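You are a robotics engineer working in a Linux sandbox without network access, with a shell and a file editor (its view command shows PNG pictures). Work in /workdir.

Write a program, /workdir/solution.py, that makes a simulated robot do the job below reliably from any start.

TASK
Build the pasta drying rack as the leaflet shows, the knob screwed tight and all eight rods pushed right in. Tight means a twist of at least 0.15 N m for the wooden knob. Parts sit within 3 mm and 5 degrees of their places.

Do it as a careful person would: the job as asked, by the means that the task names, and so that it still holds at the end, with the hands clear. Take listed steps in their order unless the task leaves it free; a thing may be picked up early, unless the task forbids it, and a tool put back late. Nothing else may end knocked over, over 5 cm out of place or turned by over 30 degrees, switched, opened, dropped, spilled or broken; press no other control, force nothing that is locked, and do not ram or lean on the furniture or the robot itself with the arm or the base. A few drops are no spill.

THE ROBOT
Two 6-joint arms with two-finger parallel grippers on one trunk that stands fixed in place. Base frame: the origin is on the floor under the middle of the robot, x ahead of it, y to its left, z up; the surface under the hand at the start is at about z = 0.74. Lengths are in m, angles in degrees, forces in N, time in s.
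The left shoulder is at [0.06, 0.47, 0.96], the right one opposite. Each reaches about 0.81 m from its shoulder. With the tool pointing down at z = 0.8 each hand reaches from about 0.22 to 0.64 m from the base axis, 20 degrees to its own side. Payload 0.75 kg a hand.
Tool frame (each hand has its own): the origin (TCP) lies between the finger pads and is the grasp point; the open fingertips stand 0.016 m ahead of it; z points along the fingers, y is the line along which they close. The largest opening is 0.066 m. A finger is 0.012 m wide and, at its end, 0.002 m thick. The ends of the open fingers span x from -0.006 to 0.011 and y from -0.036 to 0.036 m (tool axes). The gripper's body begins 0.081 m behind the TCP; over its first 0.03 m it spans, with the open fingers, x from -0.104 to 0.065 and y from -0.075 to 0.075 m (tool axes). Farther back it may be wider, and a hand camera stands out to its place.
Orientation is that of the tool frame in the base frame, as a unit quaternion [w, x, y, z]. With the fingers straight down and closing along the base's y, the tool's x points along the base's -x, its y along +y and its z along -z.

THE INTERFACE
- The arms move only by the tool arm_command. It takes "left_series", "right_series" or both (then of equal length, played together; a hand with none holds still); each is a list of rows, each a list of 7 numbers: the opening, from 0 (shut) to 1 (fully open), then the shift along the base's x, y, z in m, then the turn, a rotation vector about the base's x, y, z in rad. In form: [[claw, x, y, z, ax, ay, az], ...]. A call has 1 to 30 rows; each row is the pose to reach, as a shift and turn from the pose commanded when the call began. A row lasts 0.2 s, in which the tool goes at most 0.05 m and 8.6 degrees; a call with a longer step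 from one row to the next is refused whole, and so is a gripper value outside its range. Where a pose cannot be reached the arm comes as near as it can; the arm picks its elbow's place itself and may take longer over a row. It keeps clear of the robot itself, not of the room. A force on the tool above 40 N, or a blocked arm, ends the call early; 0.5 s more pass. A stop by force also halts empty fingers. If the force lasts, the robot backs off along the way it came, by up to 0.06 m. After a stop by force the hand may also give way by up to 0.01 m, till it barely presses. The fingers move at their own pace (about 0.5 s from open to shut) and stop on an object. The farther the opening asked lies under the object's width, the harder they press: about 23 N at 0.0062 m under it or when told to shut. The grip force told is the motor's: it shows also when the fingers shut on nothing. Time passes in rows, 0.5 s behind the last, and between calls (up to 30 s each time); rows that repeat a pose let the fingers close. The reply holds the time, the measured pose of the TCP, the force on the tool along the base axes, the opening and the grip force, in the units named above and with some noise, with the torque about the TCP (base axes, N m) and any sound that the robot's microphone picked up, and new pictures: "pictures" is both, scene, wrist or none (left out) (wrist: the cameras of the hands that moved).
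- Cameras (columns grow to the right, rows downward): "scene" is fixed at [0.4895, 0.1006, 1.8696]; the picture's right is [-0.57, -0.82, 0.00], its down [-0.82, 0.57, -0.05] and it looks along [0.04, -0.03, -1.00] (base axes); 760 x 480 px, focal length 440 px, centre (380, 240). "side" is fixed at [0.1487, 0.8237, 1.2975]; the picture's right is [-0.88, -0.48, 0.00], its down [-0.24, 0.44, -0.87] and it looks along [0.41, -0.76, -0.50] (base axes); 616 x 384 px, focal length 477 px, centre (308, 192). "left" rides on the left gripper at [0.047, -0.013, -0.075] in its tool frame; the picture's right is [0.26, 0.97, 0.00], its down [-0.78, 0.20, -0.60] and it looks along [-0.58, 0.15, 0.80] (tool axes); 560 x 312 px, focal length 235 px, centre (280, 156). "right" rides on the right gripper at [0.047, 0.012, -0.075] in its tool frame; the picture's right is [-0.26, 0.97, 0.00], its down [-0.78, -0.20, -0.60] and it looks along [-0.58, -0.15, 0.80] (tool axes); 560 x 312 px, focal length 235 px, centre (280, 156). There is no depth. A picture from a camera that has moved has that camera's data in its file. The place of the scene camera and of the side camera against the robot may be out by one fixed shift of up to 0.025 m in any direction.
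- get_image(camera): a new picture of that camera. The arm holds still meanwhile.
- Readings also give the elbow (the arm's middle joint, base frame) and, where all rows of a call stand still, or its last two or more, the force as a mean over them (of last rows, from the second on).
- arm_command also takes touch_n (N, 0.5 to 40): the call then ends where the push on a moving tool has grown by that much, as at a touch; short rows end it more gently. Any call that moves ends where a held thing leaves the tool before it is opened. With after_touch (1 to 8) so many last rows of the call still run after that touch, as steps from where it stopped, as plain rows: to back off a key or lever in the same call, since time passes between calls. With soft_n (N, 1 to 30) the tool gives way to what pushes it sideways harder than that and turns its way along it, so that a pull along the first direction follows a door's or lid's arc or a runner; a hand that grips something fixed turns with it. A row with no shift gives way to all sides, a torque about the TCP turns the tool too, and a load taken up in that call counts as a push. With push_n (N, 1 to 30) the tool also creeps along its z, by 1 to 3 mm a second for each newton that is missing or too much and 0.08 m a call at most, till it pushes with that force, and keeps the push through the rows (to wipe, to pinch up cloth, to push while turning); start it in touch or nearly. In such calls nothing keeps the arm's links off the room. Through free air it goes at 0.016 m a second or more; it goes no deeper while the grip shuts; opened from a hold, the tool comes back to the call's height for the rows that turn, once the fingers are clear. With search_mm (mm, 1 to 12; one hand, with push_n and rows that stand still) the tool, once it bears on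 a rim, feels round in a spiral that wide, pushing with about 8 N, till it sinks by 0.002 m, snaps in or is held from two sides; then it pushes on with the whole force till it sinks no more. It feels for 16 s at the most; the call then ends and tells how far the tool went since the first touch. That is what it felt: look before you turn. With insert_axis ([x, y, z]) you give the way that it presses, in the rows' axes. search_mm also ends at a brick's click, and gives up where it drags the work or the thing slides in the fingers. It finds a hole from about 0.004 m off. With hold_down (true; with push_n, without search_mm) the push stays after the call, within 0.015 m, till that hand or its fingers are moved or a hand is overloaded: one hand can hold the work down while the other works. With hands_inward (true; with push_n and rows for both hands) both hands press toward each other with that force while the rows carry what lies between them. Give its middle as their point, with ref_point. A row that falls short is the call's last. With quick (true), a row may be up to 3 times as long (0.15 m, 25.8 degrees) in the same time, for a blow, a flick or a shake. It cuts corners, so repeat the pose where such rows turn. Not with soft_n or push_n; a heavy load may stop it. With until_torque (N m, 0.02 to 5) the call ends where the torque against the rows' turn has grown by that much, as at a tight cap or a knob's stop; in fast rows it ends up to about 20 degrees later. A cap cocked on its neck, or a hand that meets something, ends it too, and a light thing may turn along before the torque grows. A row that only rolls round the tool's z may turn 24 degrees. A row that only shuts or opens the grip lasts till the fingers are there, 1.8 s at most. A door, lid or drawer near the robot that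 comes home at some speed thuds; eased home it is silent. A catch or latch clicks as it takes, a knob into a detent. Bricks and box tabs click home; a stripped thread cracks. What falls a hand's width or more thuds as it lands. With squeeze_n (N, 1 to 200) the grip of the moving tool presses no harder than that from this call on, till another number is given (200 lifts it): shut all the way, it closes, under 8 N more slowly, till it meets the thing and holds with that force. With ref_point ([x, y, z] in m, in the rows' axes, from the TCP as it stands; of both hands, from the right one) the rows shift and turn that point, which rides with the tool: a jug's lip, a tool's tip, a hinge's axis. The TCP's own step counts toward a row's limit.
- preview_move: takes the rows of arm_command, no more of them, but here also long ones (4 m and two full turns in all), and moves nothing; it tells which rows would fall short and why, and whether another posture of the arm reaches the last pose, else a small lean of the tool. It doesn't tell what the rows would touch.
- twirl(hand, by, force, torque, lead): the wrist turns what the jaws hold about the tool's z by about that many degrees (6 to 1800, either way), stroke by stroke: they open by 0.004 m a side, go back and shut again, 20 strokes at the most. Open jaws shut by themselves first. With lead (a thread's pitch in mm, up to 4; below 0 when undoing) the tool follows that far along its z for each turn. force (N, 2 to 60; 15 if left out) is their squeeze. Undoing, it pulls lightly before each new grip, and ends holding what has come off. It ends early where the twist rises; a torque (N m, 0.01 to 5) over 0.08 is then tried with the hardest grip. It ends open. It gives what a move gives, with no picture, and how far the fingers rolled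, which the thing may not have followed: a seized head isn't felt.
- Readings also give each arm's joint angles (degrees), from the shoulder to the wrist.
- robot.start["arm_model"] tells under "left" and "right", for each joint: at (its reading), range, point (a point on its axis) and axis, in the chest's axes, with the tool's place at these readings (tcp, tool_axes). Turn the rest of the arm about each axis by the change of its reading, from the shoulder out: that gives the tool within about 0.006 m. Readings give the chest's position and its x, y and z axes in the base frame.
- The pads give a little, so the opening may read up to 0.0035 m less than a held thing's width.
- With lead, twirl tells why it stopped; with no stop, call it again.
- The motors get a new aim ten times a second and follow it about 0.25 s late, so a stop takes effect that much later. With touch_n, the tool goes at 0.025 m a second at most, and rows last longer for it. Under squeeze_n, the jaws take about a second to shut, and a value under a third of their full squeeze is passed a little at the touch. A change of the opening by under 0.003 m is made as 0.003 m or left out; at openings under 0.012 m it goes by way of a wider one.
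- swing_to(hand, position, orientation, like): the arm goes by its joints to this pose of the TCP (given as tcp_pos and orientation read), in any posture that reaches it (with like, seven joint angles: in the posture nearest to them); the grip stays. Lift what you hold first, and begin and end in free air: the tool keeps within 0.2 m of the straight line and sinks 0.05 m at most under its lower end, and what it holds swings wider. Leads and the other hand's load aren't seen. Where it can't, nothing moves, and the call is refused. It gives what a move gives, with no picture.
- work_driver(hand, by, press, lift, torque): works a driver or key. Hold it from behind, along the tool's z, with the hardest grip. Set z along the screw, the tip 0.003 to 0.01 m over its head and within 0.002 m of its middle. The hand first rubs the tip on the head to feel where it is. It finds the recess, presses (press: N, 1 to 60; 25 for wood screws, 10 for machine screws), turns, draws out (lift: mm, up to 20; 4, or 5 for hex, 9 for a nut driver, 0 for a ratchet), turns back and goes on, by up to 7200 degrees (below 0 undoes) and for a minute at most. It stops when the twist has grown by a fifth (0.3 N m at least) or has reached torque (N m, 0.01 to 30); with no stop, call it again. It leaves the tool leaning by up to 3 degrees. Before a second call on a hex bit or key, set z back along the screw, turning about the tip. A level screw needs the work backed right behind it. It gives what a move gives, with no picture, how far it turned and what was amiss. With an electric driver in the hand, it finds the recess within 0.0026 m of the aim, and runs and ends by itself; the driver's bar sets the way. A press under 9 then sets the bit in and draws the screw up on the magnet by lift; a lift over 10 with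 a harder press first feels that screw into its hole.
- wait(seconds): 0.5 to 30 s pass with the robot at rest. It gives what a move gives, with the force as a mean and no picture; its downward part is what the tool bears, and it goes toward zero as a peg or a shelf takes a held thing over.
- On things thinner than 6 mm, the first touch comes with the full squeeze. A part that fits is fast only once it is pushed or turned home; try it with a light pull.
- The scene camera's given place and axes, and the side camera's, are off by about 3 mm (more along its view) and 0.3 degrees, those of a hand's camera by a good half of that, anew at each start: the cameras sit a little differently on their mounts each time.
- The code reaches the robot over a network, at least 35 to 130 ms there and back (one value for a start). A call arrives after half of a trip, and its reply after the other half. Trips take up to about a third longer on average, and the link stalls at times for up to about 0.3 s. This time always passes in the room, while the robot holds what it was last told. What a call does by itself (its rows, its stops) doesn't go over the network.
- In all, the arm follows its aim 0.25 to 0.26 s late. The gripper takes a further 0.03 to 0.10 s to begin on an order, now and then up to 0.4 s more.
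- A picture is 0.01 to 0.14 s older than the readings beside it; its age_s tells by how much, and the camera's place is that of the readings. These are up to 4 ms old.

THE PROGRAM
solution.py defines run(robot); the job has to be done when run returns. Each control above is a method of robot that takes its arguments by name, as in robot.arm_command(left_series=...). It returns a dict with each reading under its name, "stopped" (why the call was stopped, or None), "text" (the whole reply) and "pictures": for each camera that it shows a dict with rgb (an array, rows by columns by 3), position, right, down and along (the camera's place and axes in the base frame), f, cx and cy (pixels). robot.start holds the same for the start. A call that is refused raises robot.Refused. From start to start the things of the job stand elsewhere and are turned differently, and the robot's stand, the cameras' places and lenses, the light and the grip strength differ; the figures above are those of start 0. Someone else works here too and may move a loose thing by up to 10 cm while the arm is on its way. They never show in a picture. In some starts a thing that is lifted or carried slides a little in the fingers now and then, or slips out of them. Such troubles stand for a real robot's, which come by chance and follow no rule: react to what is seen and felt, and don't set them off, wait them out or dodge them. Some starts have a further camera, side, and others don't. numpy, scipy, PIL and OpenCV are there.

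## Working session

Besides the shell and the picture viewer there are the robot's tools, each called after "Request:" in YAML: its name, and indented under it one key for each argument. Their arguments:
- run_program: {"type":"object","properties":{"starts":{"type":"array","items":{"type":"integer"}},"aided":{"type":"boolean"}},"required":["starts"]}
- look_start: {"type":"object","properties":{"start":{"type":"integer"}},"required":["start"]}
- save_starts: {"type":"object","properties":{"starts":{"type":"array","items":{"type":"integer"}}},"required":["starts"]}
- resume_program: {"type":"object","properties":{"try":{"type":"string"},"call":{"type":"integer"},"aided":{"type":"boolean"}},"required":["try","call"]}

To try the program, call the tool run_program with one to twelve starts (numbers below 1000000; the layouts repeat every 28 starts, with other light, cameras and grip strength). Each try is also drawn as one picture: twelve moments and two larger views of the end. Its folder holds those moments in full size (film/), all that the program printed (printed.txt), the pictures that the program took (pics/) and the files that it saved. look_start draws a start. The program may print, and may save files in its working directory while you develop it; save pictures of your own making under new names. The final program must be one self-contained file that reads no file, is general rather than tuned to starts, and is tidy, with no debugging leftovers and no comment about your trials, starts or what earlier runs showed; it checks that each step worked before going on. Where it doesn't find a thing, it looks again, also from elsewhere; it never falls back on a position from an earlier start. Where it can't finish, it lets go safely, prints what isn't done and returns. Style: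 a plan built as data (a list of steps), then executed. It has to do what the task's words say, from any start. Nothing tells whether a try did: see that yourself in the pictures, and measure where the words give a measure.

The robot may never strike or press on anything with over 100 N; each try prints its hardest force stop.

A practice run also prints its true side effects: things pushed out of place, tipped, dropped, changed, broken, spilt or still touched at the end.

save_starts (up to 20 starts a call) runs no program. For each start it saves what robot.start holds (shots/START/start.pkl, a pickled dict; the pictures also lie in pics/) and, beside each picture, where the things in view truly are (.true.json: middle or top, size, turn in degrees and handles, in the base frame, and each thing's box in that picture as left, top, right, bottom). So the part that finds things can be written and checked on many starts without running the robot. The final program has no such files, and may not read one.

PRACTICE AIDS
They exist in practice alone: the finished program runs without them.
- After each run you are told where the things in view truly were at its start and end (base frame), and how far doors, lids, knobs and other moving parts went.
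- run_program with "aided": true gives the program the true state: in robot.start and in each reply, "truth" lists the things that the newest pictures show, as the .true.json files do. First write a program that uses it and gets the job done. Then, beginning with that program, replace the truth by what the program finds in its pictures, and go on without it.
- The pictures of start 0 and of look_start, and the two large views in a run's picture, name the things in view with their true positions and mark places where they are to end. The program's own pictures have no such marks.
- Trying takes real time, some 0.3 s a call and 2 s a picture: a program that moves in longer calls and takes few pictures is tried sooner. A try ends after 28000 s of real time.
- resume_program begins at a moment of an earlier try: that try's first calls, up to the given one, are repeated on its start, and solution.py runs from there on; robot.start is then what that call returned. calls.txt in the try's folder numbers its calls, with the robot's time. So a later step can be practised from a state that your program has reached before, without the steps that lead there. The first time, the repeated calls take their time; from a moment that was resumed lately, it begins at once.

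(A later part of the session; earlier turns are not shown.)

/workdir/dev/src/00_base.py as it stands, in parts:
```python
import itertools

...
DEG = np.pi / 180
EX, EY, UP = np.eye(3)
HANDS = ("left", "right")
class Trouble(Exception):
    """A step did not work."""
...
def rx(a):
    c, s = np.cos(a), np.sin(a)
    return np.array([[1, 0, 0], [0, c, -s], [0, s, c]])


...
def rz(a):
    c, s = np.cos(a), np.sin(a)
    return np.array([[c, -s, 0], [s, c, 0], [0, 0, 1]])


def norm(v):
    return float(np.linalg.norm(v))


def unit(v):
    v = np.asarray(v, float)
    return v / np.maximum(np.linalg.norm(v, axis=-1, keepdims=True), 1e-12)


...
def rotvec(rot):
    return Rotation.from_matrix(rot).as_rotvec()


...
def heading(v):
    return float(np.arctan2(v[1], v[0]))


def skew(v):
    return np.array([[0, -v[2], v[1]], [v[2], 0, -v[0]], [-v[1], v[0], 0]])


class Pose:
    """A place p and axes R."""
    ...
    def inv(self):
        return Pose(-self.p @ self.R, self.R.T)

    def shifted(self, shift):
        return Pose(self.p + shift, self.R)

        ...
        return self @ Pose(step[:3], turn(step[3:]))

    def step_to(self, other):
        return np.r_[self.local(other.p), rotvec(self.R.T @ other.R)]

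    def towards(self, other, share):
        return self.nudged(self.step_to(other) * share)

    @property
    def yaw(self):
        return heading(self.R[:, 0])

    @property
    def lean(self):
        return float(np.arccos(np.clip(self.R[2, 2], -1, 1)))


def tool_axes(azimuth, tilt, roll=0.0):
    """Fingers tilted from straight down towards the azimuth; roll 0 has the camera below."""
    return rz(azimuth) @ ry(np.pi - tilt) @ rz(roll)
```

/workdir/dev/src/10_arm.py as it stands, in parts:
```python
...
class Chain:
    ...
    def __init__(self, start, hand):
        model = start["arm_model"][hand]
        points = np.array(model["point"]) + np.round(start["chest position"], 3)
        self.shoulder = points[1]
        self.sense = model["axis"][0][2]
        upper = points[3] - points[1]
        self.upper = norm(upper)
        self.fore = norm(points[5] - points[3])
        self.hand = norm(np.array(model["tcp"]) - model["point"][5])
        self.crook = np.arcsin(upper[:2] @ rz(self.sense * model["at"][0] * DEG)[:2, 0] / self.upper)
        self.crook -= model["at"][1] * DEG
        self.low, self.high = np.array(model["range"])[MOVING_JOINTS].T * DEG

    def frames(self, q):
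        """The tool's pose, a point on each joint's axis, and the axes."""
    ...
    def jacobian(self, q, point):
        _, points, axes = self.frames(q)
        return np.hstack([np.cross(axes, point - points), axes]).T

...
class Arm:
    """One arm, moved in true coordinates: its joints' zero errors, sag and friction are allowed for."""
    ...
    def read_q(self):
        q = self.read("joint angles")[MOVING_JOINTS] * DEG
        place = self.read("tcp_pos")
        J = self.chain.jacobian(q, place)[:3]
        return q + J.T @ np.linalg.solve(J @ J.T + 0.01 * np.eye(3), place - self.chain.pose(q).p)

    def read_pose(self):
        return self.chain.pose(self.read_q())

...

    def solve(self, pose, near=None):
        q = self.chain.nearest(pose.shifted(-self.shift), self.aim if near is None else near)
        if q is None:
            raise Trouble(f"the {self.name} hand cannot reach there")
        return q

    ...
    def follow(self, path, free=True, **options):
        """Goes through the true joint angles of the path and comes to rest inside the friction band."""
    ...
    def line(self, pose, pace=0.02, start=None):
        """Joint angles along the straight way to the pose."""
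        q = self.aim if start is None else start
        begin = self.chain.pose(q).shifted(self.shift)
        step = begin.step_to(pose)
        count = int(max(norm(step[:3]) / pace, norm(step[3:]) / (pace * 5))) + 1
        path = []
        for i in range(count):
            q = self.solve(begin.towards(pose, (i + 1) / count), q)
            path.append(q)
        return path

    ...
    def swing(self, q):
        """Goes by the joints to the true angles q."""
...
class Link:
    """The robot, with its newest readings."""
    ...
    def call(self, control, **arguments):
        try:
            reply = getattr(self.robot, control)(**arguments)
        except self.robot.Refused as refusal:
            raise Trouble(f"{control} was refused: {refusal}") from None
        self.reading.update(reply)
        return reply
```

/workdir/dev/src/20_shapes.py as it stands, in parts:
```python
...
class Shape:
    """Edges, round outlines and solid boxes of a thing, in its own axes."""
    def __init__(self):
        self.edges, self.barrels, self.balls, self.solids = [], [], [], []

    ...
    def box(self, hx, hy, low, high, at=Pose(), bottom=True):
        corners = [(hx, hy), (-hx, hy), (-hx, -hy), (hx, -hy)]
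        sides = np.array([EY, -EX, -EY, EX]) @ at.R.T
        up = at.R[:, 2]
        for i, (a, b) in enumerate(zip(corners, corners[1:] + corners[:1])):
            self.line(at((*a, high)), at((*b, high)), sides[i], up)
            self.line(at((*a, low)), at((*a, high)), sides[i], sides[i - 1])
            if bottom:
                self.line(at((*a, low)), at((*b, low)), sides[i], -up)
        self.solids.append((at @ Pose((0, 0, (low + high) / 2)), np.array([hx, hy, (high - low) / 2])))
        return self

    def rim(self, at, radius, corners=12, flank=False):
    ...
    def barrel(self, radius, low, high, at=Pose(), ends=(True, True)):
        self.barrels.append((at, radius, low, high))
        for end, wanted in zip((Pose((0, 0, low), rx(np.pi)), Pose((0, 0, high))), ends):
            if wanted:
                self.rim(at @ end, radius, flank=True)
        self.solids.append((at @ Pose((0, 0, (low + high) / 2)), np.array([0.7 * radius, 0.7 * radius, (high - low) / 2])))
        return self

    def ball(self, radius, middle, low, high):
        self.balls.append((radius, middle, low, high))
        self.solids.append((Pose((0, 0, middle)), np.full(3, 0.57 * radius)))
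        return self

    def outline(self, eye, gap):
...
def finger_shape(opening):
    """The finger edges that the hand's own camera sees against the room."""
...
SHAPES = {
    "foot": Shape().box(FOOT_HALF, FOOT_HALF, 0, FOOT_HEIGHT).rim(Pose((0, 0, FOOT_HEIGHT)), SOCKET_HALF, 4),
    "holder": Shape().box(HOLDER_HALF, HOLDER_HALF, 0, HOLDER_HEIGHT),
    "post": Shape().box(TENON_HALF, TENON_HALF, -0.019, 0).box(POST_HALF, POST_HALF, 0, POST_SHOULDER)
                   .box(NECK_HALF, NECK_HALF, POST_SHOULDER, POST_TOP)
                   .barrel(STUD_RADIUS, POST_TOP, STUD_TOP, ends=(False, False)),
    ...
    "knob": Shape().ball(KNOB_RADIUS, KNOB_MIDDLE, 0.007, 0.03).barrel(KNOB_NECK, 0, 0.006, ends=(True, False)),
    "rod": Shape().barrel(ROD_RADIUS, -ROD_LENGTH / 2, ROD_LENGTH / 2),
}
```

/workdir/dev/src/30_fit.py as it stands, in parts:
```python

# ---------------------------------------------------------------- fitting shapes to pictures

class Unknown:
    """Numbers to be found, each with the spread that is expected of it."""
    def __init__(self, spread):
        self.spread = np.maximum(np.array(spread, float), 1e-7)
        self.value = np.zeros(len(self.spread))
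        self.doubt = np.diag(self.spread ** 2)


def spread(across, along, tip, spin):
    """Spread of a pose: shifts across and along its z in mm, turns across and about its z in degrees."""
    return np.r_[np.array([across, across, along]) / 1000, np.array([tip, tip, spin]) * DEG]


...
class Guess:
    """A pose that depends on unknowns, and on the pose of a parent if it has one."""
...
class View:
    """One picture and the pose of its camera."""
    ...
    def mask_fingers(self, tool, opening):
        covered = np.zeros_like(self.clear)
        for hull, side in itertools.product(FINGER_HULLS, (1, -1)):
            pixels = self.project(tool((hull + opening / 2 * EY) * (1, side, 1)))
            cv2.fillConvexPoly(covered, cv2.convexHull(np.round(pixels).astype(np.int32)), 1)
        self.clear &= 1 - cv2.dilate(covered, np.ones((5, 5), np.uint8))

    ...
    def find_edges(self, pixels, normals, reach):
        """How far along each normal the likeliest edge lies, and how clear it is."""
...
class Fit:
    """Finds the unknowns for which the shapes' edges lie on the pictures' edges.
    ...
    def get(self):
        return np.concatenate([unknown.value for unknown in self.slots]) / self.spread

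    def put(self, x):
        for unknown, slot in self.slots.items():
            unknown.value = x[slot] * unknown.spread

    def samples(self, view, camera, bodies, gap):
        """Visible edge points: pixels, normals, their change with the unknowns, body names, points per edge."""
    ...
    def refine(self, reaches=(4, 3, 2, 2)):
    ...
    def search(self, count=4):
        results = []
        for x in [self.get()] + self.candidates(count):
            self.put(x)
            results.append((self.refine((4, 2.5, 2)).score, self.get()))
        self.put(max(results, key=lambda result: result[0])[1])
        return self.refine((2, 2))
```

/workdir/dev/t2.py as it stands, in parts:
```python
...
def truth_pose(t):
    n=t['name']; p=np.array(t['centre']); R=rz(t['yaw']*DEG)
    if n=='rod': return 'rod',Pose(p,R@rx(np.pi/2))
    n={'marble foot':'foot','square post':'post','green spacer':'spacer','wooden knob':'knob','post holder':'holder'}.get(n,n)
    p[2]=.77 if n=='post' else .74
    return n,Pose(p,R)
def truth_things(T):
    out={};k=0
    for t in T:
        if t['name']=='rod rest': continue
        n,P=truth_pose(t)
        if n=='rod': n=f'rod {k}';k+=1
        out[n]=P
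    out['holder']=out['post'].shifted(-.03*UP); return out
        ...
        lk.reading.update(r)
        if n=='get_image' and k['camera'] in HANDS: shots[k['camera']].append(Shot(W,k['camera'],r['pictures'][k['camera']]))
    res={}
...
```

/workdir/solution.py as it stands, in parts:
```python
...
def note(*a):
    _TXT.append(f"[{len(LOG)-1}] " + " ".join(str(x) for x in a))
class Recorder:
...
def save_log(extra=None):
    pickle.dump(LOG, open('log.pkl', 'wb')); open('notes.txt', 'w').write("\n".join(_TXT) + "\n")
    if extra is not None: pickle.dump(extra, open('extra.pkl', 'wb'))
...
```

```bash
cd /workdir; python3 - <<'E'
import re
p='dev/src/30_fit.py'; s=open(p).read()
s=s.replace('''        self.value = np.zeros(len(self.spread))
        self.doubt''','''        self.value = np.zeros(len(self.spread))
        self.expected = np.zeros(len(self.spread))
        self.doubt''')
s=s.replace("return np.concatenate([unknown.value for unknown in self.slots]) / self.spread","return np.concatenate([unknown.value - unknown.expected for unknown in self.slots]) / self.spread")
s=s.replace("unknown.value = x[slot] * unknown.spread","unknown.value = unknown.expected + x[slot] * unknown.spread")
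open(p,'w').write(s)
p='dev/src/20_shapes.py'; s=open(p).read()
s=s.replace("self.edges, self.barrels, self.balls, self.solids = [], [], [], []","self.edges, self.barrels, self.balls, self.solids, self.bulk = [], [], [], [], []")
s=s.replace('''        self.solids.append((at @ Pose((0, 0, (low + high) / 2)), np.array([hx, hy, (high - low) / 2])))
        return self
''','''        return self.fill(at @ Pose((0, 0, (low + high) / 2)), (hx, hy, (high - low) / 2))

    def fill(self, at, half, core=1.0):
        """A box round the part's bulk; its core hides what lies behind it."""
        self.bulk.append((at, np.array(half)))
        self.solids.append((at, np.array(half) * core))
        return self
''')
s=s.replace('''        self.solids.append((at @ Pose((0, 0, (low + high) / 2)), np.array([0.7 * radius, 0.7 * radius, (high - low) / 2])))
        return self
''','''        return self.fill(at @ Pose((0, 0, (low + high) / 2)), (radius, radius, (high - low) / 2), (0.7, 0.7, 1))
''')
s=s.replace('''        self.solids.append((Pose((0, 0, middle)), np.full(3, 0.57 * radius)))
        return self
''','''        return self.fill(Pose((0, 0, middle)), (radius, radius, high - middle), 0.6)
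''')
s=s.replace('''ROD_LENGTH / 2),
}''','''ROD_LENGTH / 2),
    "rest": Shape().fill(Pose((0, 0, 0.002)), (0.065, 0.08, 0.002)),
}''')
open(p,'w').write(s)
E
cat > dev/src/35_space.py <<'E'


# ---------------------------------------------------------------- keeping clear of things

def span(x, y, z):
    """A box from its limits in mm."""
    limits = np.array([sorted(x), sorted(y), sorted(z)]) / 1000
    return Pose(limits.mean(1)), (limits[:, 1] - limits[:, 0]) / 2


HAND_BODY = [span((-27, 27), (-76, 76), (-108, -78)), span((-33, 33), (-35, 35), (-215, -108)),
             span((-108, -52), (-24, 24), (-150, -96)), span((-52, -27), (-15, 15), (-150, -112)),
             span((27, 66), (-25, 25), (-104, -72))]
FINGER = [((-25, 25), (5, 29), (-78, -30)), ((-18, 17), (1, 22), (-30, -8)), ((-12, 12), (0, 14), (-8, 8)),
          ((-8, 8), (0, 8), (8, 19))]
WRIST_BAND = 12 * DEG


def finger_boxes(opening):
    return [span(x, side * (np.array(y) + opening * 500), z) for side in (1, -1) for x, y, z in FINGER]


def limb(a, b, half):
    z = unit(b - a)
    y = unit([-z[1], z[0] + 1e-9, 0])
    return Pose((a + b) / 2, np.array([skew(y) @ z, y, z]).T), np.array([half, half, norm(b - a) / 2 + 0.02])


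def placed(pose, boxes):
    return [(pose @ at, half) for at, half in boxes]


def arm_boxes(arm, q, opening):
    """Boxes round the upper arm, the forearm, the hand's body and its fingers."""
    tool, points, _ = arm.chain.frames(q)
    points = points + arm.shift
    return [limb(points[1], points[2], 0.05), limb(points[2], points[3], 0.038)] + \
        placed(tool.shifted(arm.shift), HAND_BODY + finger_boxes(opening))


def stacked(boxes):
    return np.array([at.p for at, _ in boxes]), np.array([at.R for at, _ in boxes]), np.array([half for _, half in boxes])


def gap_between(mine, theirs, most=0.08):
    """A lower bound on the distance between two stacks of boxes, by separating axes; below 0 they overlap."""
    (p, R, a), (o, S, b) = mine, theirs
    beyond = np.maximum(np.abs(np.einsum("mij,nmi->nmj", S, p[:, None] - o)) - b, 0)
    i, j = np.nonzero(np.linalg.norm(beyond, axis=2) - np.linalg.norm(a, axis=1)[:, None] < most)
    if not len(i):
        return most
    A, B = R[i].transpose(0, 2, 1), S[j].transpose(0, 2, 1)
    crossed = A[:, :, None, [1, 2, 0]] * B[:, None, :, [2, 0, 1]] - A[:, :, None, [2, 0, 1]] * B[:, None, :, [1, 2, 0]]
    axes = np.concatenate([A, B, unit(crossed.reshape(-1, 9, 3) + 1e-9)], 1)
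    apart = np.abs(axes @ (o[j] - p[i])[..., None]) - np.abs(axes @ R[i]) @ a[i][..., None] - np.abs(axes @ S[j]) @ b[j][..., None]
    return min(most, float(apart.max(1).min()))


class Space:
    """The room that one arm has, with its fingers at an opening and perhaps a load."""

    SWEEP = np.array([0.65, 0.65, 0.5, 0.25, 0.3, 0.15])

    def __init__(self, arm, opening, obstacles, load=()):
        self.arm = arm
        self.kit = stacked([(at, half + 0.006) for at, half in HAND_BODY] + finger_boxes(opening) + list(load))
        self.obstacles = stacked(obstacles)
        self.low = np.maximum(arm.chain.low + 8 * DEG, np.array([-100, -70, 10, -180, -98, -180]) * DEG) + arm.zero
        self.high = np.minimum(arm.chain.high - 8 * DEG, np.array([100, 70, 155, 180, 108, 180]) * DEG) + arm.zero

    def gap(self, q):
        tool, points, _ = self.arm.chain.frames(q)
        points = points + self.arm.shift
        limbs = stacked([limb(points[1], points[2], 0.056), limb(points[2], points[3], 0.044)])
        kit = tool(self.kit[0]) + self.arm.shift, tool.R @ self.kit[1], self.kit[2]
        return gap_between([np.concatenate(pair) for pair in zip(limbs, kit)], self.obstacles)

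    def allows(self, q):
        return bool(np.all(q > self.low) and np.all(q < self.high))

    def length(self, a, b):
        return np.linalg.norm((b - a) * self.SWEEP, axis=-1)

    def advance(self, a, b, margin):
        """The share of the way from a to b that keeps the margin."""
        length, share, good = max(self.length(a, b), 1e-6), 0.0, 0.0
        while True:
            spare = self.gap(a + (b - a) * share) - margin(a + (b - a) * share)
            if spare < 0 or share == 1:
                return good if spare < 0 else 1.0
            good, share = share, min(1.0, share + max(0.7 * spare, 0.008) / length)

    def route(self, start, goal, clearance=0.025):
        """Joint angles to pass, in straight joint moves, by two random trees that grow together."""
        ends = [(q, self.gap(q) - 0.002) for q in (start, goal)]

        def margin(q):
            return min(clearance, *(gap + 0.15 * self.length(q, end) for end, gap in ends))

        def cleared(a, b):
            return self.advance(a, b, margin) == 1

        if cleared(start, goal):
            return [start, goal]
        random = np.random.default_rng(1)
        trees = [[[start]], [[goal]]]
        for count in range(900):
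            grown, other = trees[count % 2], trees[1 - count % 2]
            middle = start + (goal - start) * random.random()
            aim = middle + random.normal(size=6) * random.uniform(0.02, 0.1 + count / 1500) / self.SWEEP
            aim, tips = np.clip(aim - (0, 0.15, 0, 0, 0, 0), self.low, self.high), []
            for tree in (grown, other):
                branch = tree[int(np.argmin(self.length(np.array([way[-1] for way in tree]), aim)))]
                share = self.advance(branch[-1], aim, margin)
                if share == 0:
                    break
                aim = branch[-1] + (aim - branch[-1]) * share
                tree.append(branch + [aim])
                tips.append(tree[-1])
            if len(tips) == 2 and share == 1:
                path = tips[0] + tips[1][-2::-1]
                return self.shortened(path if count % 2 == 0 else path[::-1], cleared, random)
        raise Trouble(f"the {self.arm.name} arm finds no free way")

    def shortened(self, path, cleared, random):
        for _ in range(40):
            if len(path) > 2:
                i, j = sorted(random.choice(len(path) - 1, 2, replace=False))
                a, b = (path[k] + (path[k + 1] - path[k]) * np.clip(random.uniform(-0.5, 1.5), 0, 1) for k in (i, j))
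                if cleared(a, b):
                    path = path[:i + 1] + [a, b] + path[j + 1:]
                    path = path[:1] + [q for before, q in zip(path, path[1:]) if self.length(before, q) > 1e-9]
        kept = path[:1]
        for q, after in zip(path[1:], path[2:]):
            if not cleared(kept[-1], after):
                kept.append(q)
        return kept + path[-1:]

    def travel(self, goal):
        """Moves the arm to the joint angles; where the wrist is nearly straight it has to go by its joints."""
        arm, path, run = self.arm, self.route(self.arm.aim, goal), []
        for a, b in zip(path, path[1:]):
            count = int(max(self.length(a, b) / 0.04, np.abs(b - a).max() / (7 * DEG))) + 1
            run += [a + (b - a) * (i + 1) / count for i in range(count)]
        stretches = [(straight, list(part)) for straight, part in
                     itertools.groupby(zip([arm.aim] + run, run), lambda step: min(abs(q[4]) for q in step) < WRIST_BAND)]
        for straight, steps in stretches:
            stretch = [q for _, q in steps]
            stops = [arm.swing(q) for q in stretch[::-5][::-1]] if straight else [arm.follow(stretch)]
            if any(stops) or np.abs(arm.q - arm.aim).max() > 12 * DEG:
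                arm.rest()
                raise Trouble(f"the {arm.name} arm was held up on its way")
E
cat > dev/src/40_world.py <<'E'


# ---------------------------------------------------------------- what the robot knows of the room

TABLE = 0.74
FURNITURE = [span((100, 1400), (-1200, 1200), (300, 1000 * TABLE)), span((-300, 190), (-700, 700), (300, 850))]
VIEW_JITTER = spread(0.6, 0.6, 0.13, 0.13)


def camera_pose(picture):
    U, _, V = np.linalg.svd(np.array([picture["right"], picture["down"], picture["along"]], float).T)
    return Pose(picture["position"], U @ V)


class Thing:
    """A thing on the table or in a hand; a held thing's place counts from the tool."""

    def __init__(self, name, place):
        self.name, self.place, self.arm = name, place, None
        self.kind = name.rstrip("0123456789 ")
        self.shape = SHAPES[self.kind]

    @property
    def pose(self):
        return self.place if self.arm is None else self.arm.pose @ self.place

    def pose_in(self, view):
        return self.place if self.arm is None else view.tools[self.arm.name] @ self.place


class Shot:
    """A picture with the joint readings of its moment."""

    def __init__(self, world, name, picture):
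        self.name, self.picture = name, picture
        self.joints = {hand: arm.read_q() for hand, arm in world.arms.items()}
        self.openings = {hand: arm.opening for hand, arm in world.arms.items()}
        if name in HANDS:
            chain, q = world.arms[name].chain, self.joints[name]
            tool, read = camera_pose(picture) @ world.told_mounts[name].inv(), chain.pose(q)
            J = chain.jacobian(q, read.p)
            miss = np.r_[tool.p - read.p, rotvec(tool.R @ read.R.T)]
            self.joints[name] = q + J.T @ np.linalg.solve(J @ J.T + 1e-4 * np.eye(6), miss)


class World:
    """Where the cameras and the things are."""

    def __init__(self, link):
        self.link = link
        self.arms = {hand: Arm(link, hand) for hand in HANDS}
        pictures = link.reading["pictures"]
        self.told_mounts = {hand: arm.read_pose().inv() @ camera_pose(pictures[hand]) for hand, arm in self.arms.items()}
        self.mounts = dict(self.told_mounts)
        self.overhead = camera_pose(pictures["scene"])
        self.things = {}

    def other(self, arm):
        return next(other for other in self.arms.values() if other is not arm)

    def held(self, arm):
        return [thing for thing in self.things.values() if thing.arm is arm]

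    def shoot(self, name):
        return Shot(self, name, self.link.call("get_image", camera=name)["pictures"][name])

    def view(self, shot):
        """The shot as the present calibration explains it."""
        joints = {hand: shot.joints[hand] + arm.zero for hand, arm in self.arms.items()}
        tools = {hand: arm.chain.pose(joints[hand]).shifted(arm.shift) for hand, arm in self.arms.items()}
        view = View(shot.picture, tools[shot.name] @ self.mounts[shot.name] if shot.name in HANDS else self.overhead)
        view.name, view.tools, view.joints = shot.name, tools, joints
        for hand, arm in self.arms.items():
            if hand == shot.name:
                view.mask_fingers(tools[hand], shot.openings[hand])
            else:
                view.solids += arm_boxes(arm, joints[hand], shot.openings[hand])
        return view

    def look(self, name):
        return self.view(self.shoot(name))

    def sighting(self, view, camera, guesses):
        """What a fit needs to find the guessed things in the view; all others only hide them."""
        view = copy.copy(view)
        view.solids = view.solids + [box for thing in self.things.values() if thing not in guesses
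                                     for box in placed(thing.pose_in(view), thing.shape.solids)]
        return view, camera, [(thing.name, thing.shape, guess) for thing, guess in guesses.items()]

    def obstacles(self, arm, ignore=(), other_at=None):
        """Boxes round all that the arm has to keep clear of."""
        other = self.other(arm)
        q = other.aim if other_at is None else other_at
        boxes = FURNITURE + [(at, half + 0.008) for at, half in arm_boxes(other, q, other.opening)]
        for thing in self.things.values():
            if thing.arm is not arm and thing not in ignore:
                pose = thing.place if thing.arm is None else other.tool(q) @ thing.place
                boxes = boxes + placed(pose, thing.shape.bulk)
        return boxes

    def space(self, arm, ignore=(), opening=None):
        load = [box for thing in self.held(arm) if thing not in ignore for box in placed(thing.place, thing.shape.bulk)]
        return Space(arm, arm.opening if opening is None else opening, self.obstacles(arm, ignore), load)

    def travel(self, arm, q):
        self.space(arm).travel(q)

    def park(self, arm):
        """Draws the arm back to its own side, out of the overhead camera's way."""
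        pose = Pose((0.27, arm.chain.shoulder[1] * 1.1, 1.08), tool_axes(-arm.chain.sense * 15 * DEG, 30 * DEG))
        self.travel(arm, arm.solve(pose, np.zeros(6)))
E
cat > dev/src/50_calibrate.py <<'E'


# ---------------------------------------------------------------- finding the arms' and cameras' errors

ZERO_SPREAD = np.array([1.2, 0.6, 0.6, 3.0, 1.8, 3.0]) * DEG
ARM_SPREAD = np.r_[ZERO_SPREAD, np.full(3, 0.003)]
OVERHEAD_SPREAD = spread(13, 13, 0.35, 0.35)


def lying(thing, across, spin):
    """Spread of a thing that lies on the table, in its own axes."""
    if thing.kind == "rod":
        return np.r_[np.array([across, 0.1, across]) / 1000, 0.03 * DEG, spin * DEG, 0]
    return spread(across, 0.05, 0.02, spin)


def by_arm_errors(arm, view):
    """How the hand camera's pose changes with the joints' zeros and the arm's place."""
    camera = view.camera
    J = np.c_[arm.chain.jacobian(view.joints[arm.name], camera.p - arm.shift), np.eye(6, 3)]
    return np.kron(np.eye(2), camera.R.T) @ J


class Calibration:
    """Looks at the things with all cameras and finds what makes the pictures agree."""

    SIGHTS = [("foot", 0, 10, 0, 0.24), ("rest", 0, 15, 0, 0.2), ("foot", 25, 35, -30, 0.17),
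              ("foot", -30, 30, 70, 0.2), ("foot", 0, 65, 150, 0.2), ("rest", -20, 5, -80, 0.17)]

    def __init__(self, world):
        self.world, self.shots = world, []
        self.marks = [thing for thing in world.things.values() if len(thing.shape.edges) and thing.kind != "leaflet"]
        self.doubt = np.diag(np.r_[ARM_SPREAD, ARM_SPREAD, 0.013, 0.013] ** 2)

    def find_mount(self, hand, shots):
        """The hand camera's place, from the fingers in its pictures."""
        mount = Guess(self.world.told_mounts[hand], spread(1.6, 3.0, 0.17, 0.17))
        sightings = [(View(shot.picture, mount.base), mount, [("fingers", finger_shape(shot.openings[hand]), Guess(Pose()))])
                     for shot in shots]
        if Fit(sightings).search().match.get("fingers", 0) > 0.4:
            self.world.mounts[hand] = mount.pose()

    def posture(self, arm, sight):
        """Joint angles from which the hand's camera has about this sight."""
        kind, azimuth, tilt, roll, distance = sight
        things = [thing for thing in self.world.things.values() if thing.kind == kind]
        point = min((thing.pose.p for thing in things), key=lambda p: norm(p - arm.chain.shoulder))
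        space, side = self.world.space(arm), arm.chain.sense
        for farther, steeper in itertools.product((0, 0.04, 0.08), (0, 12, 24)):
            R = tool_axes(heading(point - arm.chain.shoulder) + side * azimuth * DEG, (tilt + steeper) * DEG, side * roll * DEG)
            for q in arm.postures(Pose(point - R @ (-0.04, 0, distance + farther), R)):
                if space.allows(q) and q[4] > 20 * DEG and space.gap(q) > 0.05:
                    return q
        return None

    def locate_camera(self, shot):
        """Searches for the things in one picture and learns from it; tells whether they were there."""
        world, arm = self.world, self.world.arms[shot.name]
        view = world.view(shot)
        H = np.zeros((6, 20))
        first = 9 * HANDS.index(arm.name)
        H[:, first:first + 9] = by_arm_errors(arm, view)
        H[:3, 18:] = -view.camera.R.T[:, :2]
        noise = np.diag(spread(2.5, 4, 0.5, 0.4) ** 2)
        step, root = Unknown(np.ones(6)), np.linalg.cholesky(H @ self.doubt @ H.T + noise)
        camera = Guess(view.camera, terms=[(step, root)])
        Fit([world.sighting(view, camera, {thing: Guess(thing.pose) for thing in self.marks})]).search(6)
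        fit = Fit([world.sighting(view, camera, {thing: Guess(thing.pose, lying(thing, 1.5, 1)) for thing in self.marks})]).refine()
        note("cal view", shot.name, round(fit.score), step.value, {str(k): round(v, 2) for k, v in fit.match.items()})
        keep_fit(fit, "cal")
        if fit.score < 40:
            return False
        gain = self.doubt @ H.T @ np.linalg.inv(H @ self.doubt @ H.T + noise + root @ step.doubt @ root.T)
        change = gain @ root @ step.value
        self.doubt -= gain @ H @ self.doubt
        for i, each in enumerate(world.arms.values()):
            each.correct(change[9 * i:9 * i + 9])
        world.overhead = world.overhead.shifted((*change[18:], 0))
        for thing in world.things.values():
            thing.place = thing.place.shifted((*change[18:], 0))
        return True

    def adjust(self):
        """Fits the arms' errors, the overhead camera and the things to all pictures at once."""
        world = self.world
        errors = {hand: Unknown(ARM_SPREAD) for hand in HANDS}
        for hand, arm in world.arms.items():
            errors[hand].expected = -np.r_[arm.zero, arm.shift]
        overhead = Guess(world.overhead, OVERHEAD_SPREAD)
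        overhead.own.expected = world.overhead.step_to(camera_pose(self.shots[0].picture))
        guesses = {thing: Guess(thing.pose, lying(thing, 4, 3)) for thing in self.marks}
        sightings = []
        for view in map(world.view, self.shots):
            camera = overhead if view.name == "scene" else Guess(
                view.camera, VIEW_JITTER, terms=[(errors[view.name], by_arm_errors(world.arms[view.name], view))])
            sightings.append(world.sighting(view, camera, guesses))
        fit = Fit(sightings).refine((5, 4, 3, 2, 2))
        for hand, arm in world.arms.items():
            arm.correct(errors[hand].value)
        world.overhead = overhead.pose()
        for thing, guess in guesses.items():
            thing.place = guess.pose()
        note("adjust", {str(k): round(v, 2) for k, v in fit.match.items()})
        return fit

    def run(self, overview):
        world = self.world
        self.shots = [overview]
        for arm in world.arms.values():
            shots = [world.shoot(arm.name)]
            self.find_mount(arm.name, shots)
            for sight in self.SIGHTS:
                q = self.posture(arm, sight)
                if q is not None:
                    world.travel(arm, q)
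                    shots.append(world.shoot(arm.name))
                    if self.locate_camera(shots[-1]):
                        self.shots.append(shots[-1])
            self.find_mount(arm.name, shots)
            world.park(arm)
            if sum(shot.name == arm.name for shot in self.shots) < 3:
                raise Trouble(f"the {arm.name} camera does not find the parts")
        self.adjust()
        return self.adjust()
E
python3 - <<'E'
p='/workdir/dev/src/10_arm.py'; s=open(p).read()
s=s.replace('''    @property
    def pose(self):
        return self.chain.pose(self.q).shifted(self.shift)

    @property
    def target(self):
        return self.chain.pose(self.aim).shifted(self.shift)
''','''    @property
    def pose(self):
        return self.tool(self.q)

    @property
    def target(self):
        return self.tool(self.aim)
''')
s=s.replace('''    def solve(self, pose, near=None):
''','''    def tool(self, q):
        return self.chain.pose(q).shifted(self.shift)

    def correct(self, errors):
        """Takes in newly found errors of the joints' zeros and of the arm's place."""
        self.zero, self.aim, self.shift = self.zero + errors[:6], self.aim + errors[:6], self.shift + errors[6:]

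    def rest(self):
        """Takes where the arm is as where it should be."""
        self.aim = self.q

    def postures(self, pose):
        return self.chain.postures(pose.shifted(-self.shift))

    def solve(self, pose, near=None):
''')
s=s.replace("begin = self.chain.pose(q).shifted(self.shift)","begin = self.tool(q)")
open(p,'w').write(s)
p='/workdir/dev/src/00_base.py'; s=open(p).read()
s=s.replace("import itertools","import copy\nimport itertools"); open(p,'w').write(s)
p='/workdir/dev/src/20_shapes.py'; s=open(p).read()
s=s.replace('''    "rest":''','''    "leaflet": Shape().fill(Pose((0.1, 0, 0.15)), (0.1, 0.24, 0.15)),
    "rest":'''); open(p,'w').write(s)
E
cat > dev/devlog.py <<'E'


# ---- development logging (not part of the final program)
import pickle, time, traceback, os, base64, zlib
np.set_printoptions(precision=2, suppress=True, linewidth=200)
LOG = []
_TXT = []
_FITS = []
def note(*a):
    _TXT.append(f"[{len(LOG)-1}] " + " ".join(str(x) for x in a))
def draw(fit, i=0, sc=2, crop=None):
    view, camera, bodies = fit.sightings[i]
    px, n, *_ = fit.samples(view, camera, bodies, 3)
    im = cv2.resize(view.image.clip(0, 255).astype(np.uint8)[..., ::-1], None, fx=sc, fy=sc, interpolation=cv2.INTER_CUBIC)
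    if len(px):
        d, c = view.find_edges(px, n, 2)
        for p, dd, cc in zip(px, d, c):
            cv2.circle(im, tuple(np.round((p + .5) * sc - .5).astype(int)), 0 if sc < 2 else 1, (0, 255, 0) if cc > .4 and abs(dd) < .8 else (255, 0, 255), -1)
        if crop:
            m = np.clip((px.mean(0) * sc - np.array(crop) / 2), 0, np.array(im.shape[1::-1]) - crop).astype(int); im = im[m[1]:m[1] + crop[1], m[0]:m[0] + crop[0]]
    elif crop: im = im[:crop[1], :crop[0]]
    return im
def keep_fit(fit, tag):
    for i in range(len(fit.sightings)):
        im = draw(fit, i, 2); cv2.putText(im, f'{len(LOG)-1} {tag}', (5, 30), 0, 1, (0, 255, 255), 2)
        _FITS.append((len(LOG) - 1, tag, cv2.imencode('.jpg', im, [cv2.IMWRITE_JPEG_QUALITY, 80])[1].tobytes()))
class Recorder:
    def __init__(s, robot):
        s._r = robot; s.start = robot.start; s.Refused = robot.Refused
        LOG.append(('start', {}, s._slim(robot.start)))
    def _slim(s, r):
        r = dict(r)
        r['pictures'] = {k: {**{a: b for a, b in v.items() if a != 'rgb'}, 'png': cv2.imencode('.webp', v['rgb'], [cv2.IMWRITE_WEBP_QUALITY, 97])[1].tobytes()} for k, v in r.get('pictures', {}).items()}
        return r
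    def __getattr__(s, name):
        def f(**k):
            r = getattr(s._r, name)(**k); LOG.append((name, k, s._slim(r)))
            if r.get('stopped'): note('STOP', name, r['stopped'])
            return r
        return f
def _flat(o):
    if isinstance(o, Pose): return ('P', o.p.tolist(), o.R.tolist())
    if isinstance(o, np.ndarray): return ('A', o.tolist())
    if isinstance(o, Arm): return ('arm', o.name)
    if isinstance(o, Thing): return ('thing', o.name)
    if isinstance(o, dict): return ('D', [(_flat(k), _flat(v)) for k, v in o.items()])
    if isinstance(o, (list, tuple)): return ('L', [_flat(v) for v in o])
    return ('V', o.item() if isinstance(o, np.generic) else o)
def _unflat(t, W):
    k = t[0]
    return Pose(t[1], t[2]) if k == 'P' else np.array(t[1]) if k == 'A' else W.arms[t[1]] if k == 'arm' else W.things[t[1]] if k == 'thing' else \
        {_unflat(a, W): _unflat(b, W) for a, b in t[1]} if k == 'D' else [_unflat(v, W) for v in t[1]] if k == 'L' else t[1]
STATES = {}
def checkpoint(W, tag):
    skip = ('link', 'chain', 'shape', 'arms', 'things')
    f = lambda o: {k: _flat(v) for k, v in vars(o).items() if k not in skip}
    STATES[len(LOG) - 1 + CALL0[0]] = dict(tag=tag, world=f(W), arms={h: f(a) for h, a in W.arms.items()}, things={n: f(t) for n, t in W.things.items()},
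                                model={k: W.link.reading[k] for k in ('arm_model', 'chest position')})
    note('CHECKPOINT', tag, len(LOG) - 1 + CALL0[0])
CALL0 = [0]
def restore(link, S):
    CALL0[0] = S['call']; link.reading.update(S['model'])
    W = World.__new__(World); W.link = link; W.arms = {h: Arm(link, h) for h in HANDS}; W.things = {n: Thing(n, Pose()) for n in S['things']}
    for o, d in [(W, S['world'])] + [(W.arms[h], S['arms'][h]) for h in HANDS] + [(W.things[n], d) for n, d in S['things'].items()]:
        for k, v in d.items(): setattr(o, k, _unflat(v, W))
    return W
def truth_things(T):
    out = {}; rods = []
    for t in T:
        n = t['name']; p = np.array(t['centre']); R = rz(t['yaw'] * DEG)
        if n in ('rod rest', 'post holder'): continue
        if n == 'rod': rods.append(Pose(p, R @ rx(np.pi / 2))); continue
        n = {'marble foot': 'foot', 'square post': 'post', 'green spacer': 'spacer', 'wooden knob': 'knob'}.get(n, n)
        p[2] = .77 if n == 'post' else .74; out[n] = Pose(p, R)
    if 'post' in out: out['holder'] = out['post'].shifted(-.03 * UP)
    rods.sort(key=lambda P: -P.p[1])
    for i, P in enumerate(rods): out[f'rod {i+1}'] = P
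    for i in range(len(rods) // 4):
        g = rods[4 * i:4 * i + 4]; out[f'rest {i+1}'] = Pose(np.mean([P.p for P in g], 0) * (1, 1, 0) + .74 * UP, rz(heading(g[0].R[:, 2])))
    return out
def truth_of(W, name):
    n = {'foot': 'marble foot', 'post': 'square post', 'spacer': 'green spacer', 'knob': 'wooden knob'}.get(name, name.rstrip('0123456789 '))
    c = [t for t in W.link.reading.get('truth', []) if t['name'] == n]
    t = min(c, key=lambda t: norm(t['centre'] - W.things[name].pose.p)) if c else None
    return t and (t['centre'], t['yaw'], t['tilt'], t['foot_top_z'])
def save_log():
    pickle.dump(LOG, open('log.pkl', 'wb')); open('notes.txt', 'w').write("\n".join(_TXT) + "\n")
    pickle.dump(STATES, open('states.pkl', 'wb')); pickle.dump(_FITS, open('fits.pkl', 'wb'))
def run(robot):
    t0 = time.time(); link = Link(Recorder(robot))
    try:
        experiment(restore(link, RESUME) if RESUME else World(link))
    except Exception:
        note(traceback.format_exc()); print(traceback.format_exc()[-600:])
    finally:
        note('real', round(time.time() - t0), 'cpu', round(time.process_time()), 'sim', link.reading['time_s']); save_log()
RESUME = None
E
cat > dev/load.py <<'E'
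import glob,sys
for _f in sorted(glob.glob('/workdir/dev/src/*.py'))+['/workdir/dev/devlog.py']: exec(compile(open(_f).read(),_f,'exec'))
import json
def note(*a): print(*a)
def dec(p):
    if 'rgb' not in p: p['rgb']=cv2.imdecode(np.frombuffer(p['png'],np.uint8),1)
    return p
def sheet(ims,cols,out='/workdir/pics/m1.png'):
    h=max(i.shape[0] for i in ims);w=max(i.shape[1] for i in ims);S=np.zeros((h*((len(ims)+cols-1)//cols),w*cols,3),np.uint8)
    for k,i in enumerate(ims): S[k//cols*h:k//cols*h+i.shape[0],k%cols*w:k%cols*w+i.shape[1]]=i
    cv2.imwrite(out,S)
class Lk:
    def __init__(s,st): s.reading=dict(st)
def rundir(r): return sorted(glob.glob(f'/workdir/runs/{r}*'))[0]
def getlog(r): return pickle.load(open(rundir(r)+'/log.pkl','rb'))
E
cat > dev/mk.py <<'E'
# mk.py exp [run call] -> solution.py
import sys,glob,pickle
s=''.join(open(f).read() for f in sorted(glob.glob('/workdir/dev/src/*.py')) if '90_' not in f)+open('/workdir/dev/devlog.py').read()
if len(sys.argv)>2:
    S=pickle.load(open(sorted(glob.glob(f'/workdir/runs/{sys.argv[2]}*'))[0]+'/states.pkl','rb')); c=int(sys.argv[3])
    s+='RESUME = '+repr({**S[c],'call':c})+'\n'
s+=open(f'/workdir/dev/{sys.argv[1]}.py').read(); compile(s,'solution.py','exec'); open('/workdir/solution.py','w').write(s)
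E
cat > dev/fits.py <<'E'
# fits.py run cols scale [tag | call numbers]
from load import *
F=pickle.load(open(rundir(sys.argv[1])+'/fits.pkl','rb')); sel=sys.argv[4:]; sc=float(sys.argv[3])
sheet([cv2.resize(cv2.imdecode(np.frombuffer(b,np.uint8),1),None,fx=sc,fy=sc,interpolation=cv2.INTER_AREA) for c,t,b in F if not sel or t in sel or str(c) in sel],int(sys.argv[2]))
E
cat > dev/pics.py <<'E'
# pics.py run cols scale call[:camera][:x0,y0,x1,y1]...
from load import *
L=getlog(sys.argv[1]); sc=float(sys.argv[3]); ims=[]
for a in sys.argv[4:]:
    a=a.split(':'); P=L[int(a[0])][2]['pictures']
    for c,p in P.items():
        if len(a)>1 and a[1] and a[1]!=c: continue
        im=dec(p)['rgb'][...,::-1]
        if len(a)>2: x0,y0,x1,y1=map(int,a[2].split(',')); im=im[y0:y1,x0:x1]
        im=cv2.resize(im,None,fx=sc,fy=sc,interpolation=cv2.INTER_CUBIC if sc>1 else cv2.INTER_AREA); cv2.putText(im,f'{a[0]} {c}',(5,18),0,.6,(0,255,255),2); ims.append(im)
sheet(ims,int(sys.argv[2]))
E
cat > dev/e5.py <<'E'
def from_truth(W):
    T = truth_things(W.link.reading['truth']); T['leaflet'] = Pose((.72, -.05, .74))
    W.things = {n: Thing(n, P) for n, P in T.items()}
def experiment(W):
    from_truth(W)
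    for a in W.arms.values(): W.park(a)
    shot = W.shoot('scene'); from_truth(W); T = truth_things(W.link.reading['truth'])
    C = Calibration(W); cam = Guess(W.overhead, OVERHEAD_SPREAD)
    f = Fit([W.sighting(W.view(shot), cam, {t: Guess(t.pose) for t in C.marks})]).search(); keep_fit(f, 'scene'); W.overhead = cam.pose()
    f = C.run(shot)
    for h, a in W.arms.items(): note(h, a.zero / DEG, a.shift * 1e3, (W.mounts[h].p - W.told_mounts[h].p) * 1e3)
    note('jitter', np.sqrt(np.mean([c.own.value ** 2 for v, c, b in f.sightings[1:]], 0)) / spread(1, 1, 1, 1))
    note({n: ((W.things[n].pose.p - P.p) * 1e3).round(1).tolist() for n, P in T.items()})
    checkpoint(W, 'calibrated')
E
python3 dev/mk.py e5; cat > /tmp/a.py <<'E'
import sys; sys.path.insert(0,'dev')
from load import *
exec(open('dev/e5.py').read())
log=getlog('006_start0'); lk=Lk(log[0][2]); W=World(lk); from_truth(W); C=Calibration(W)
t=time.time(); S=W.space(W.arms['left']); [S.gap(W.arms['left'].q) for i in range(100)]; print((time.time()-t)*10,'ms')
Space.travel=lambda s,g:(print(len(s.route(s.arm.aim,g)),g/DEG,s.gap(g),time.time()-t),setattr(s.arm,'aim',g))
for a in W.arms.values(): W.park(a)
for a in W.arms.values():
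    for s in C.SIGHTS:
        q=C.posture(a,s)
        if q is None: print(None)
        else: W.travel(a,q)
    W.park(a)
E
python3 /tmp/a.py
```

```text
0.6160140037536621 ms
2 [-10.55 -47.5  128.6   -2.38  68.98   4.71] 0.06075183050763544 0.07680058479309082
2 [-10.55 -47.49 128.6   -2.38  68.98   4.71] 0.060749407103149355 0.09048604965209961
2 [42.07 19.6  81.25  0.   69.15  0.  ] 0.06412068620617828 0.10697698593139648
2 [ 11.52   1.86 116.41  -0.    46.72   0.  ] 0.0778282950969198 0.11755204200744629
2 [  23.56   19.1   112.96   50.16   30.95 -113.65] 0.0644537629899764 0.12694263458251953
2 [ 61.04  20.49  97.5  -31.7   45.87 138.14] 0.06353974238635368 0.14316248893737793
None
2 [  8.34  18.23  95.05  -1.64  61.94 -62.47] 0.06504125773432168 0.16071319580078125
2 [-10.55 -47.5  128.6   -2.38  68.98   4.71] 0.06075183050763544 0.17334771156311035
2 [53.06 30.59 70.03  0.   57.38  0.  ] 0.057759902399292073 0.19199776649475098
2 [ 27.87  12.54 101.91   0.    50.55  -0.  ] 0.06912706607969799 0.20247435569763184
2 [ 39.36  39.26  76.77  33.61  40.39 -90.13] 0.05407494439963478 0.21373939514160156
2 [ 67.54  46.01  52.85 -23.63  60.93 122.38] 0.05208652991326884 0.23177647590637207
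None
2 [ 25.1   29.75  76.36  -1.58  69.12 -62.27] 0.058181409603704104 0.25119733810424805
2 [-10.55 -47.49 128.6   -2.38  68.98   4.71] 0.060749407103149355 0.261821985244751
```

```bash
cd /workdir; ls dev/src runs; tail -15 solution.py
```

```text
dev/src:
00_base.py
10_arm.py
20_shapes.py
30_fit.py
35_space.py
40_world.py
50_calibrate.py

runs:
002_start1
004_start0
005_start0
006_start0
006_start23
006_start26
007_start23
008_start23
RESUME = None
def from_truth(W):
    T = truth_things(W.link.reading['truth']); T['leaflet'] = Pose((.72, -.05, .74))
    W.things = {n: Thing(n, P) for n, P in T.items()}
def experiment(W):
    from_truth(W)
    for a in W.arms.values(): W.park(a)
    shot = W.shoot('scene'); from_truth(W); T = truth_things(W.link.reading['truth'])
    C = Calibration(W); cam = Guess(W.overhead, OVERHEAD_SPREAD)
    f = Fit([W.sighting(W.view(shot), cam, {t: Guess(t.pose) for t in C.marks})]).search(); keep_fit(f, 'scene'); W.overhead = cam.pose()
    f = C.run(shot)
    for h, a in W.arms.items(): note(h, a.zero / DEG, a.shift * 1e3, (W.mounts[h].p - W.told_mounts[h].p) * 1e3)
    note('jitter', np.sqrt(np.mean([c.own.value ** 2 for v, c, b in f.sightings[1:]], 0)) / spread(1, 1, 1, 1))
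    note({n: ((W.things[n].pose.p - P.p) * 1e3).round(1).tolist() for n, P in T.items()})
    checkpoint(W, 'calibrated')
```

```bash
cd /workdir; sed -i 's/("foot", 0, 65, 150, 0.2)/("foot", -35, 45, 150, 0.22)/' dev/src/50_calibrate.py; python3 dev/mk.py e5
```

```text
(no output)
```

Request:
run_program:
  starts: [3,10,24]
  aided: true

```text
start 3: the program ran to its end; ended at 123 s after 39 calls; force stops 0; side effects: none; picture: runs/009_start3/film.png
truly, at the start (base frame, m): marble foot middle [0.565, 0.004, 0.752], turned 44.0 degrees; square post middle [0.641, 0.239, 0.886], turned -85.0 degrees; pale hub middle [0.498, -0.156, 0.753], turned -96.0 degrees; green spacer middle [0.405, -0.161, 0.751], turned -121.0 degrees; dark hub middle [0.463, 0.453, 0.753], turned -73.0 degrees; rod middle [0.392, 0.307, 0.76], turned -92.0 degrees; rod middle [0.391, 0.267, 0.76], turned -92.0 degrees; rod middle [0.39, 0.227, 0.76], turned -92.0 degrees; rod middle [0.389, 0.187, 0.76], turned -92.0 degrees; rod middle [0.526, -0.274, 0.76], turned -80.0 degrees; rod middle [0.533, -0.313, 0.76], turned -80.0 degrees; rod middle [0.541, -0.353, 0.76], turned -80.0 degrees; rod middle [0.548, -0.392, 0.76], turned -80.0 degrees; wooden knob middle [0.701, -0.498, 0.755], turned 122.0 degrees; rod rest middle [0.391, 0.247, 0.749], turned -92.0 degrees; rod rest middle [0.537, -0.333, 0.749], turned -80.0 degrees
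truly, at the end (base frame, m): marble foot middle [0.565, 0.004, 0.752], turned 44.0 degrees; square post middle [0.641, 0.239, 0.886], turned -85.0 degrees; pale hub middle [0.498, -0.156, 0.753], turned -96.0 degrees; green spacer middle [0.405, -0.161, 0.751], turned -121.0 degrees; dark hub middle [0.463, 0.453, 0.753], turned -73.0 degrees; rod middle [0.392, 0.307, 0.76], turned -92.0 degrees; rod middle [0.391, 0.267, 0.76], turned -92.0 degrees; rod middle [0.39, 0.227, 0.76], turned -92.0 degrees; rod middle [0.389, 0.187, 0.76], turned -92.0 degrees; rod middle [0.526, -0.274, 0.76], turned -80.0 degrees; rod middle [0.533, -0.313, 0.76], turned -80.0 degrees; rod middle [0.541, -0.353, 0.76], turned -80.0 degrees; rod middle [0.548, -0.392, 0.76], turned -80.0 degrees; wooden knob middle [0.701, -0.498, 0.755], turned 122.0 degrees

start 10: the program ran to its end; ended at 125 s after 38 calls; force stops 0; side effects: none; picture: runs/009_start10/film.png
truly, at the start (base frame, m): marble foot middle [0.506, 0.003, 0.752], turned 2.0 degrees; square post middle [0.716, 0.16, 0.886], turned -76.0 degrees; pale hub middle [0.534, -0.144, 0.753], turned 9.0 degrees; green spacer middle [0.626, -0.103, 0.751], turned -174.0 degrees; dark hub middle [0.579, 0.181, 0.753], turned 166.0 degrees; rod middle [0.407, 0.342, 0.76], turned -91.0 degrees; rod middle [0.406, 0.302, 0.76], turned -91.0 degrees; rod middle [0.405, 0.262, 0.76], turned -91.0 degrees; rod middle [0.404, 0.222, 0.76], turned -91.0 degrees; rod middle [0.488, -0.27, 0.76], turned -94.0 degrees; rod middle [0.485, -0.31, 0.76], turned -94.0 degrees; rod middle [0.482, -0.35, 0.76], turned -94.0 degrees; rod middle [0.479, -0.39, 0.76], turned -94.0 degrees; wooden knob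 middle [0.63, -0.369, 0.755], turned -165.0 degrees; rod rest middle [0.406, 0.282, 0.749], turned -91.0 degrees; rod rest middle [0.483, -0.33, 0.749], turned -94.0 degrees
truly, at the end (base frame, m): marble foot middle [0.506, 0.003, 0.752], turned 2.0 degrees; square post middle [0.716, 0.16, 0.886], turned -76.0 degrees; pale hub middle [0.534, -0.144, 0.753], turned 9.0 degrees; green spacer middle [0.626, -0.103, 0.751], turned -174.0 degrees; dark hub middle [0.579, 0.181, 0.753], turned 166.0 degrees; rod middle [0.407, 0.342, 0.76], turned -91.0 degrees; rod middle [0.406, 0.302, 0.76], turned -91.0 degrees; rod middle [0.405, 0.262, 0.76], turned -91.0 degrees; rod middle [0.404, 0.222, 0.76], turned -91.0 degrees; rod middle [0.488, -0.27, 0.76], turned -94.0 degrees; rod middle [0.485, -0.31, 0.76], turned -94.0 degrees; rod middle [0.482, -0.35, 0.76], turned -94.0 degrees; rod middle [0.479, -0.39, 0.76], turned -94.0 degrees; wooden knob middle [0.63, -0.369, 0.755], turned -165.0 degrees; rod rest middle [0.406, 0.282, 0.749], turned -91.0 degrees; rod rest middle [0.483, -0.33, 0.749], turned -94.0 degrees

start 24: the program ran to its end; ended at 121 s after 38 calls; force stops 0; side effects: none; picture: runs/009_start24/film.png
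truly, at the start (base frame, m): marble foot middle [0.514, -0.046, 0.752], turned -21.0 degrees; square post middle [0.665, 0.252, 0.886], turned -81.0 degrees; pale hub middle [0.576, -0.317, 0.753], turned 83.0 degrees; green spacer middle [0.688, -0.347, 0.751], turned 89.0 degrees; dark hub middle [0.434, 0.142, 0.753], turned -133.0 degrees; rod middle [0.436, 0.378, 0.76], turned -80.0 degrees; rod middle [0.443, 0.338, 0.76], turned -80.0 degrees; rod middle [0.45, 0.299, 0.76], turned -80.0 degrees; rod middle [0.457, 0.259, 0.76], turned -80.0 degrees; rod middle [0.392, -0.212, 0.76], turned -82.0 degrees; rod middle [0.398, -0.251, 0.76], turned -82.0 degrees; rod middle [0.403, -0.291, 0.76], turned -82.0 degrees; rod middle [0.408, -0.331, 0.76], turned -82.0 degrees; wooden knob middle [0.492, -0.422, 0.755], turned -115.0 degrees; rod rest middle [0.4, -0.271, 0.749], turned -82.0 degrees; rod rest middle [0.446, 0.318, 0.749], turned -80.0 degrees
truly, at the end (base frame, m): marble foot middle [0.514, -0.046, 0.752], turned -21.0 degrees; square post middle [0.665, 0.252, 0.886], turned -81.0 degrees; pale hub middle [0.576, -0.317, 0.753], turned 83.0 degrees; green spacer middle [0.688, -0.347, 0.751], turned 89.0 degrees; dark hub middle [0.434, 0.142, 0.753], turned -133.0 degrees; rod middle [0.436, 0.378, 0.76], turned -80.0 degrees; rod middle [0.443, 0.338, 0.76], turned -80.0 degrees; rod middle [0.45, 0.299, 0.76], turned -80.0 degrees; rod middle [0.457, 0.259, 0.76], turned -80.0 degrees; rod middle [0.392, -0.212, 0.76], turned -82.0 degrees; rod middle [0.398, -0.251, 0.76], turned -82.0 degrees; rod middle [0.403, -0.291, 0.76], turned -82.0 degrees; rod middle [0.408, -0.331, 0.76], turned -82.0 degrees; wooden knob middle [0.492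, -0.422, 0.755], turned -115.0 degrees; rod rest middle [0.446, 0.318, 0.749], turned -80.0 degrees; rod rest middle [0.4, -0.271, 0.749], turned -82.0 degrees
```

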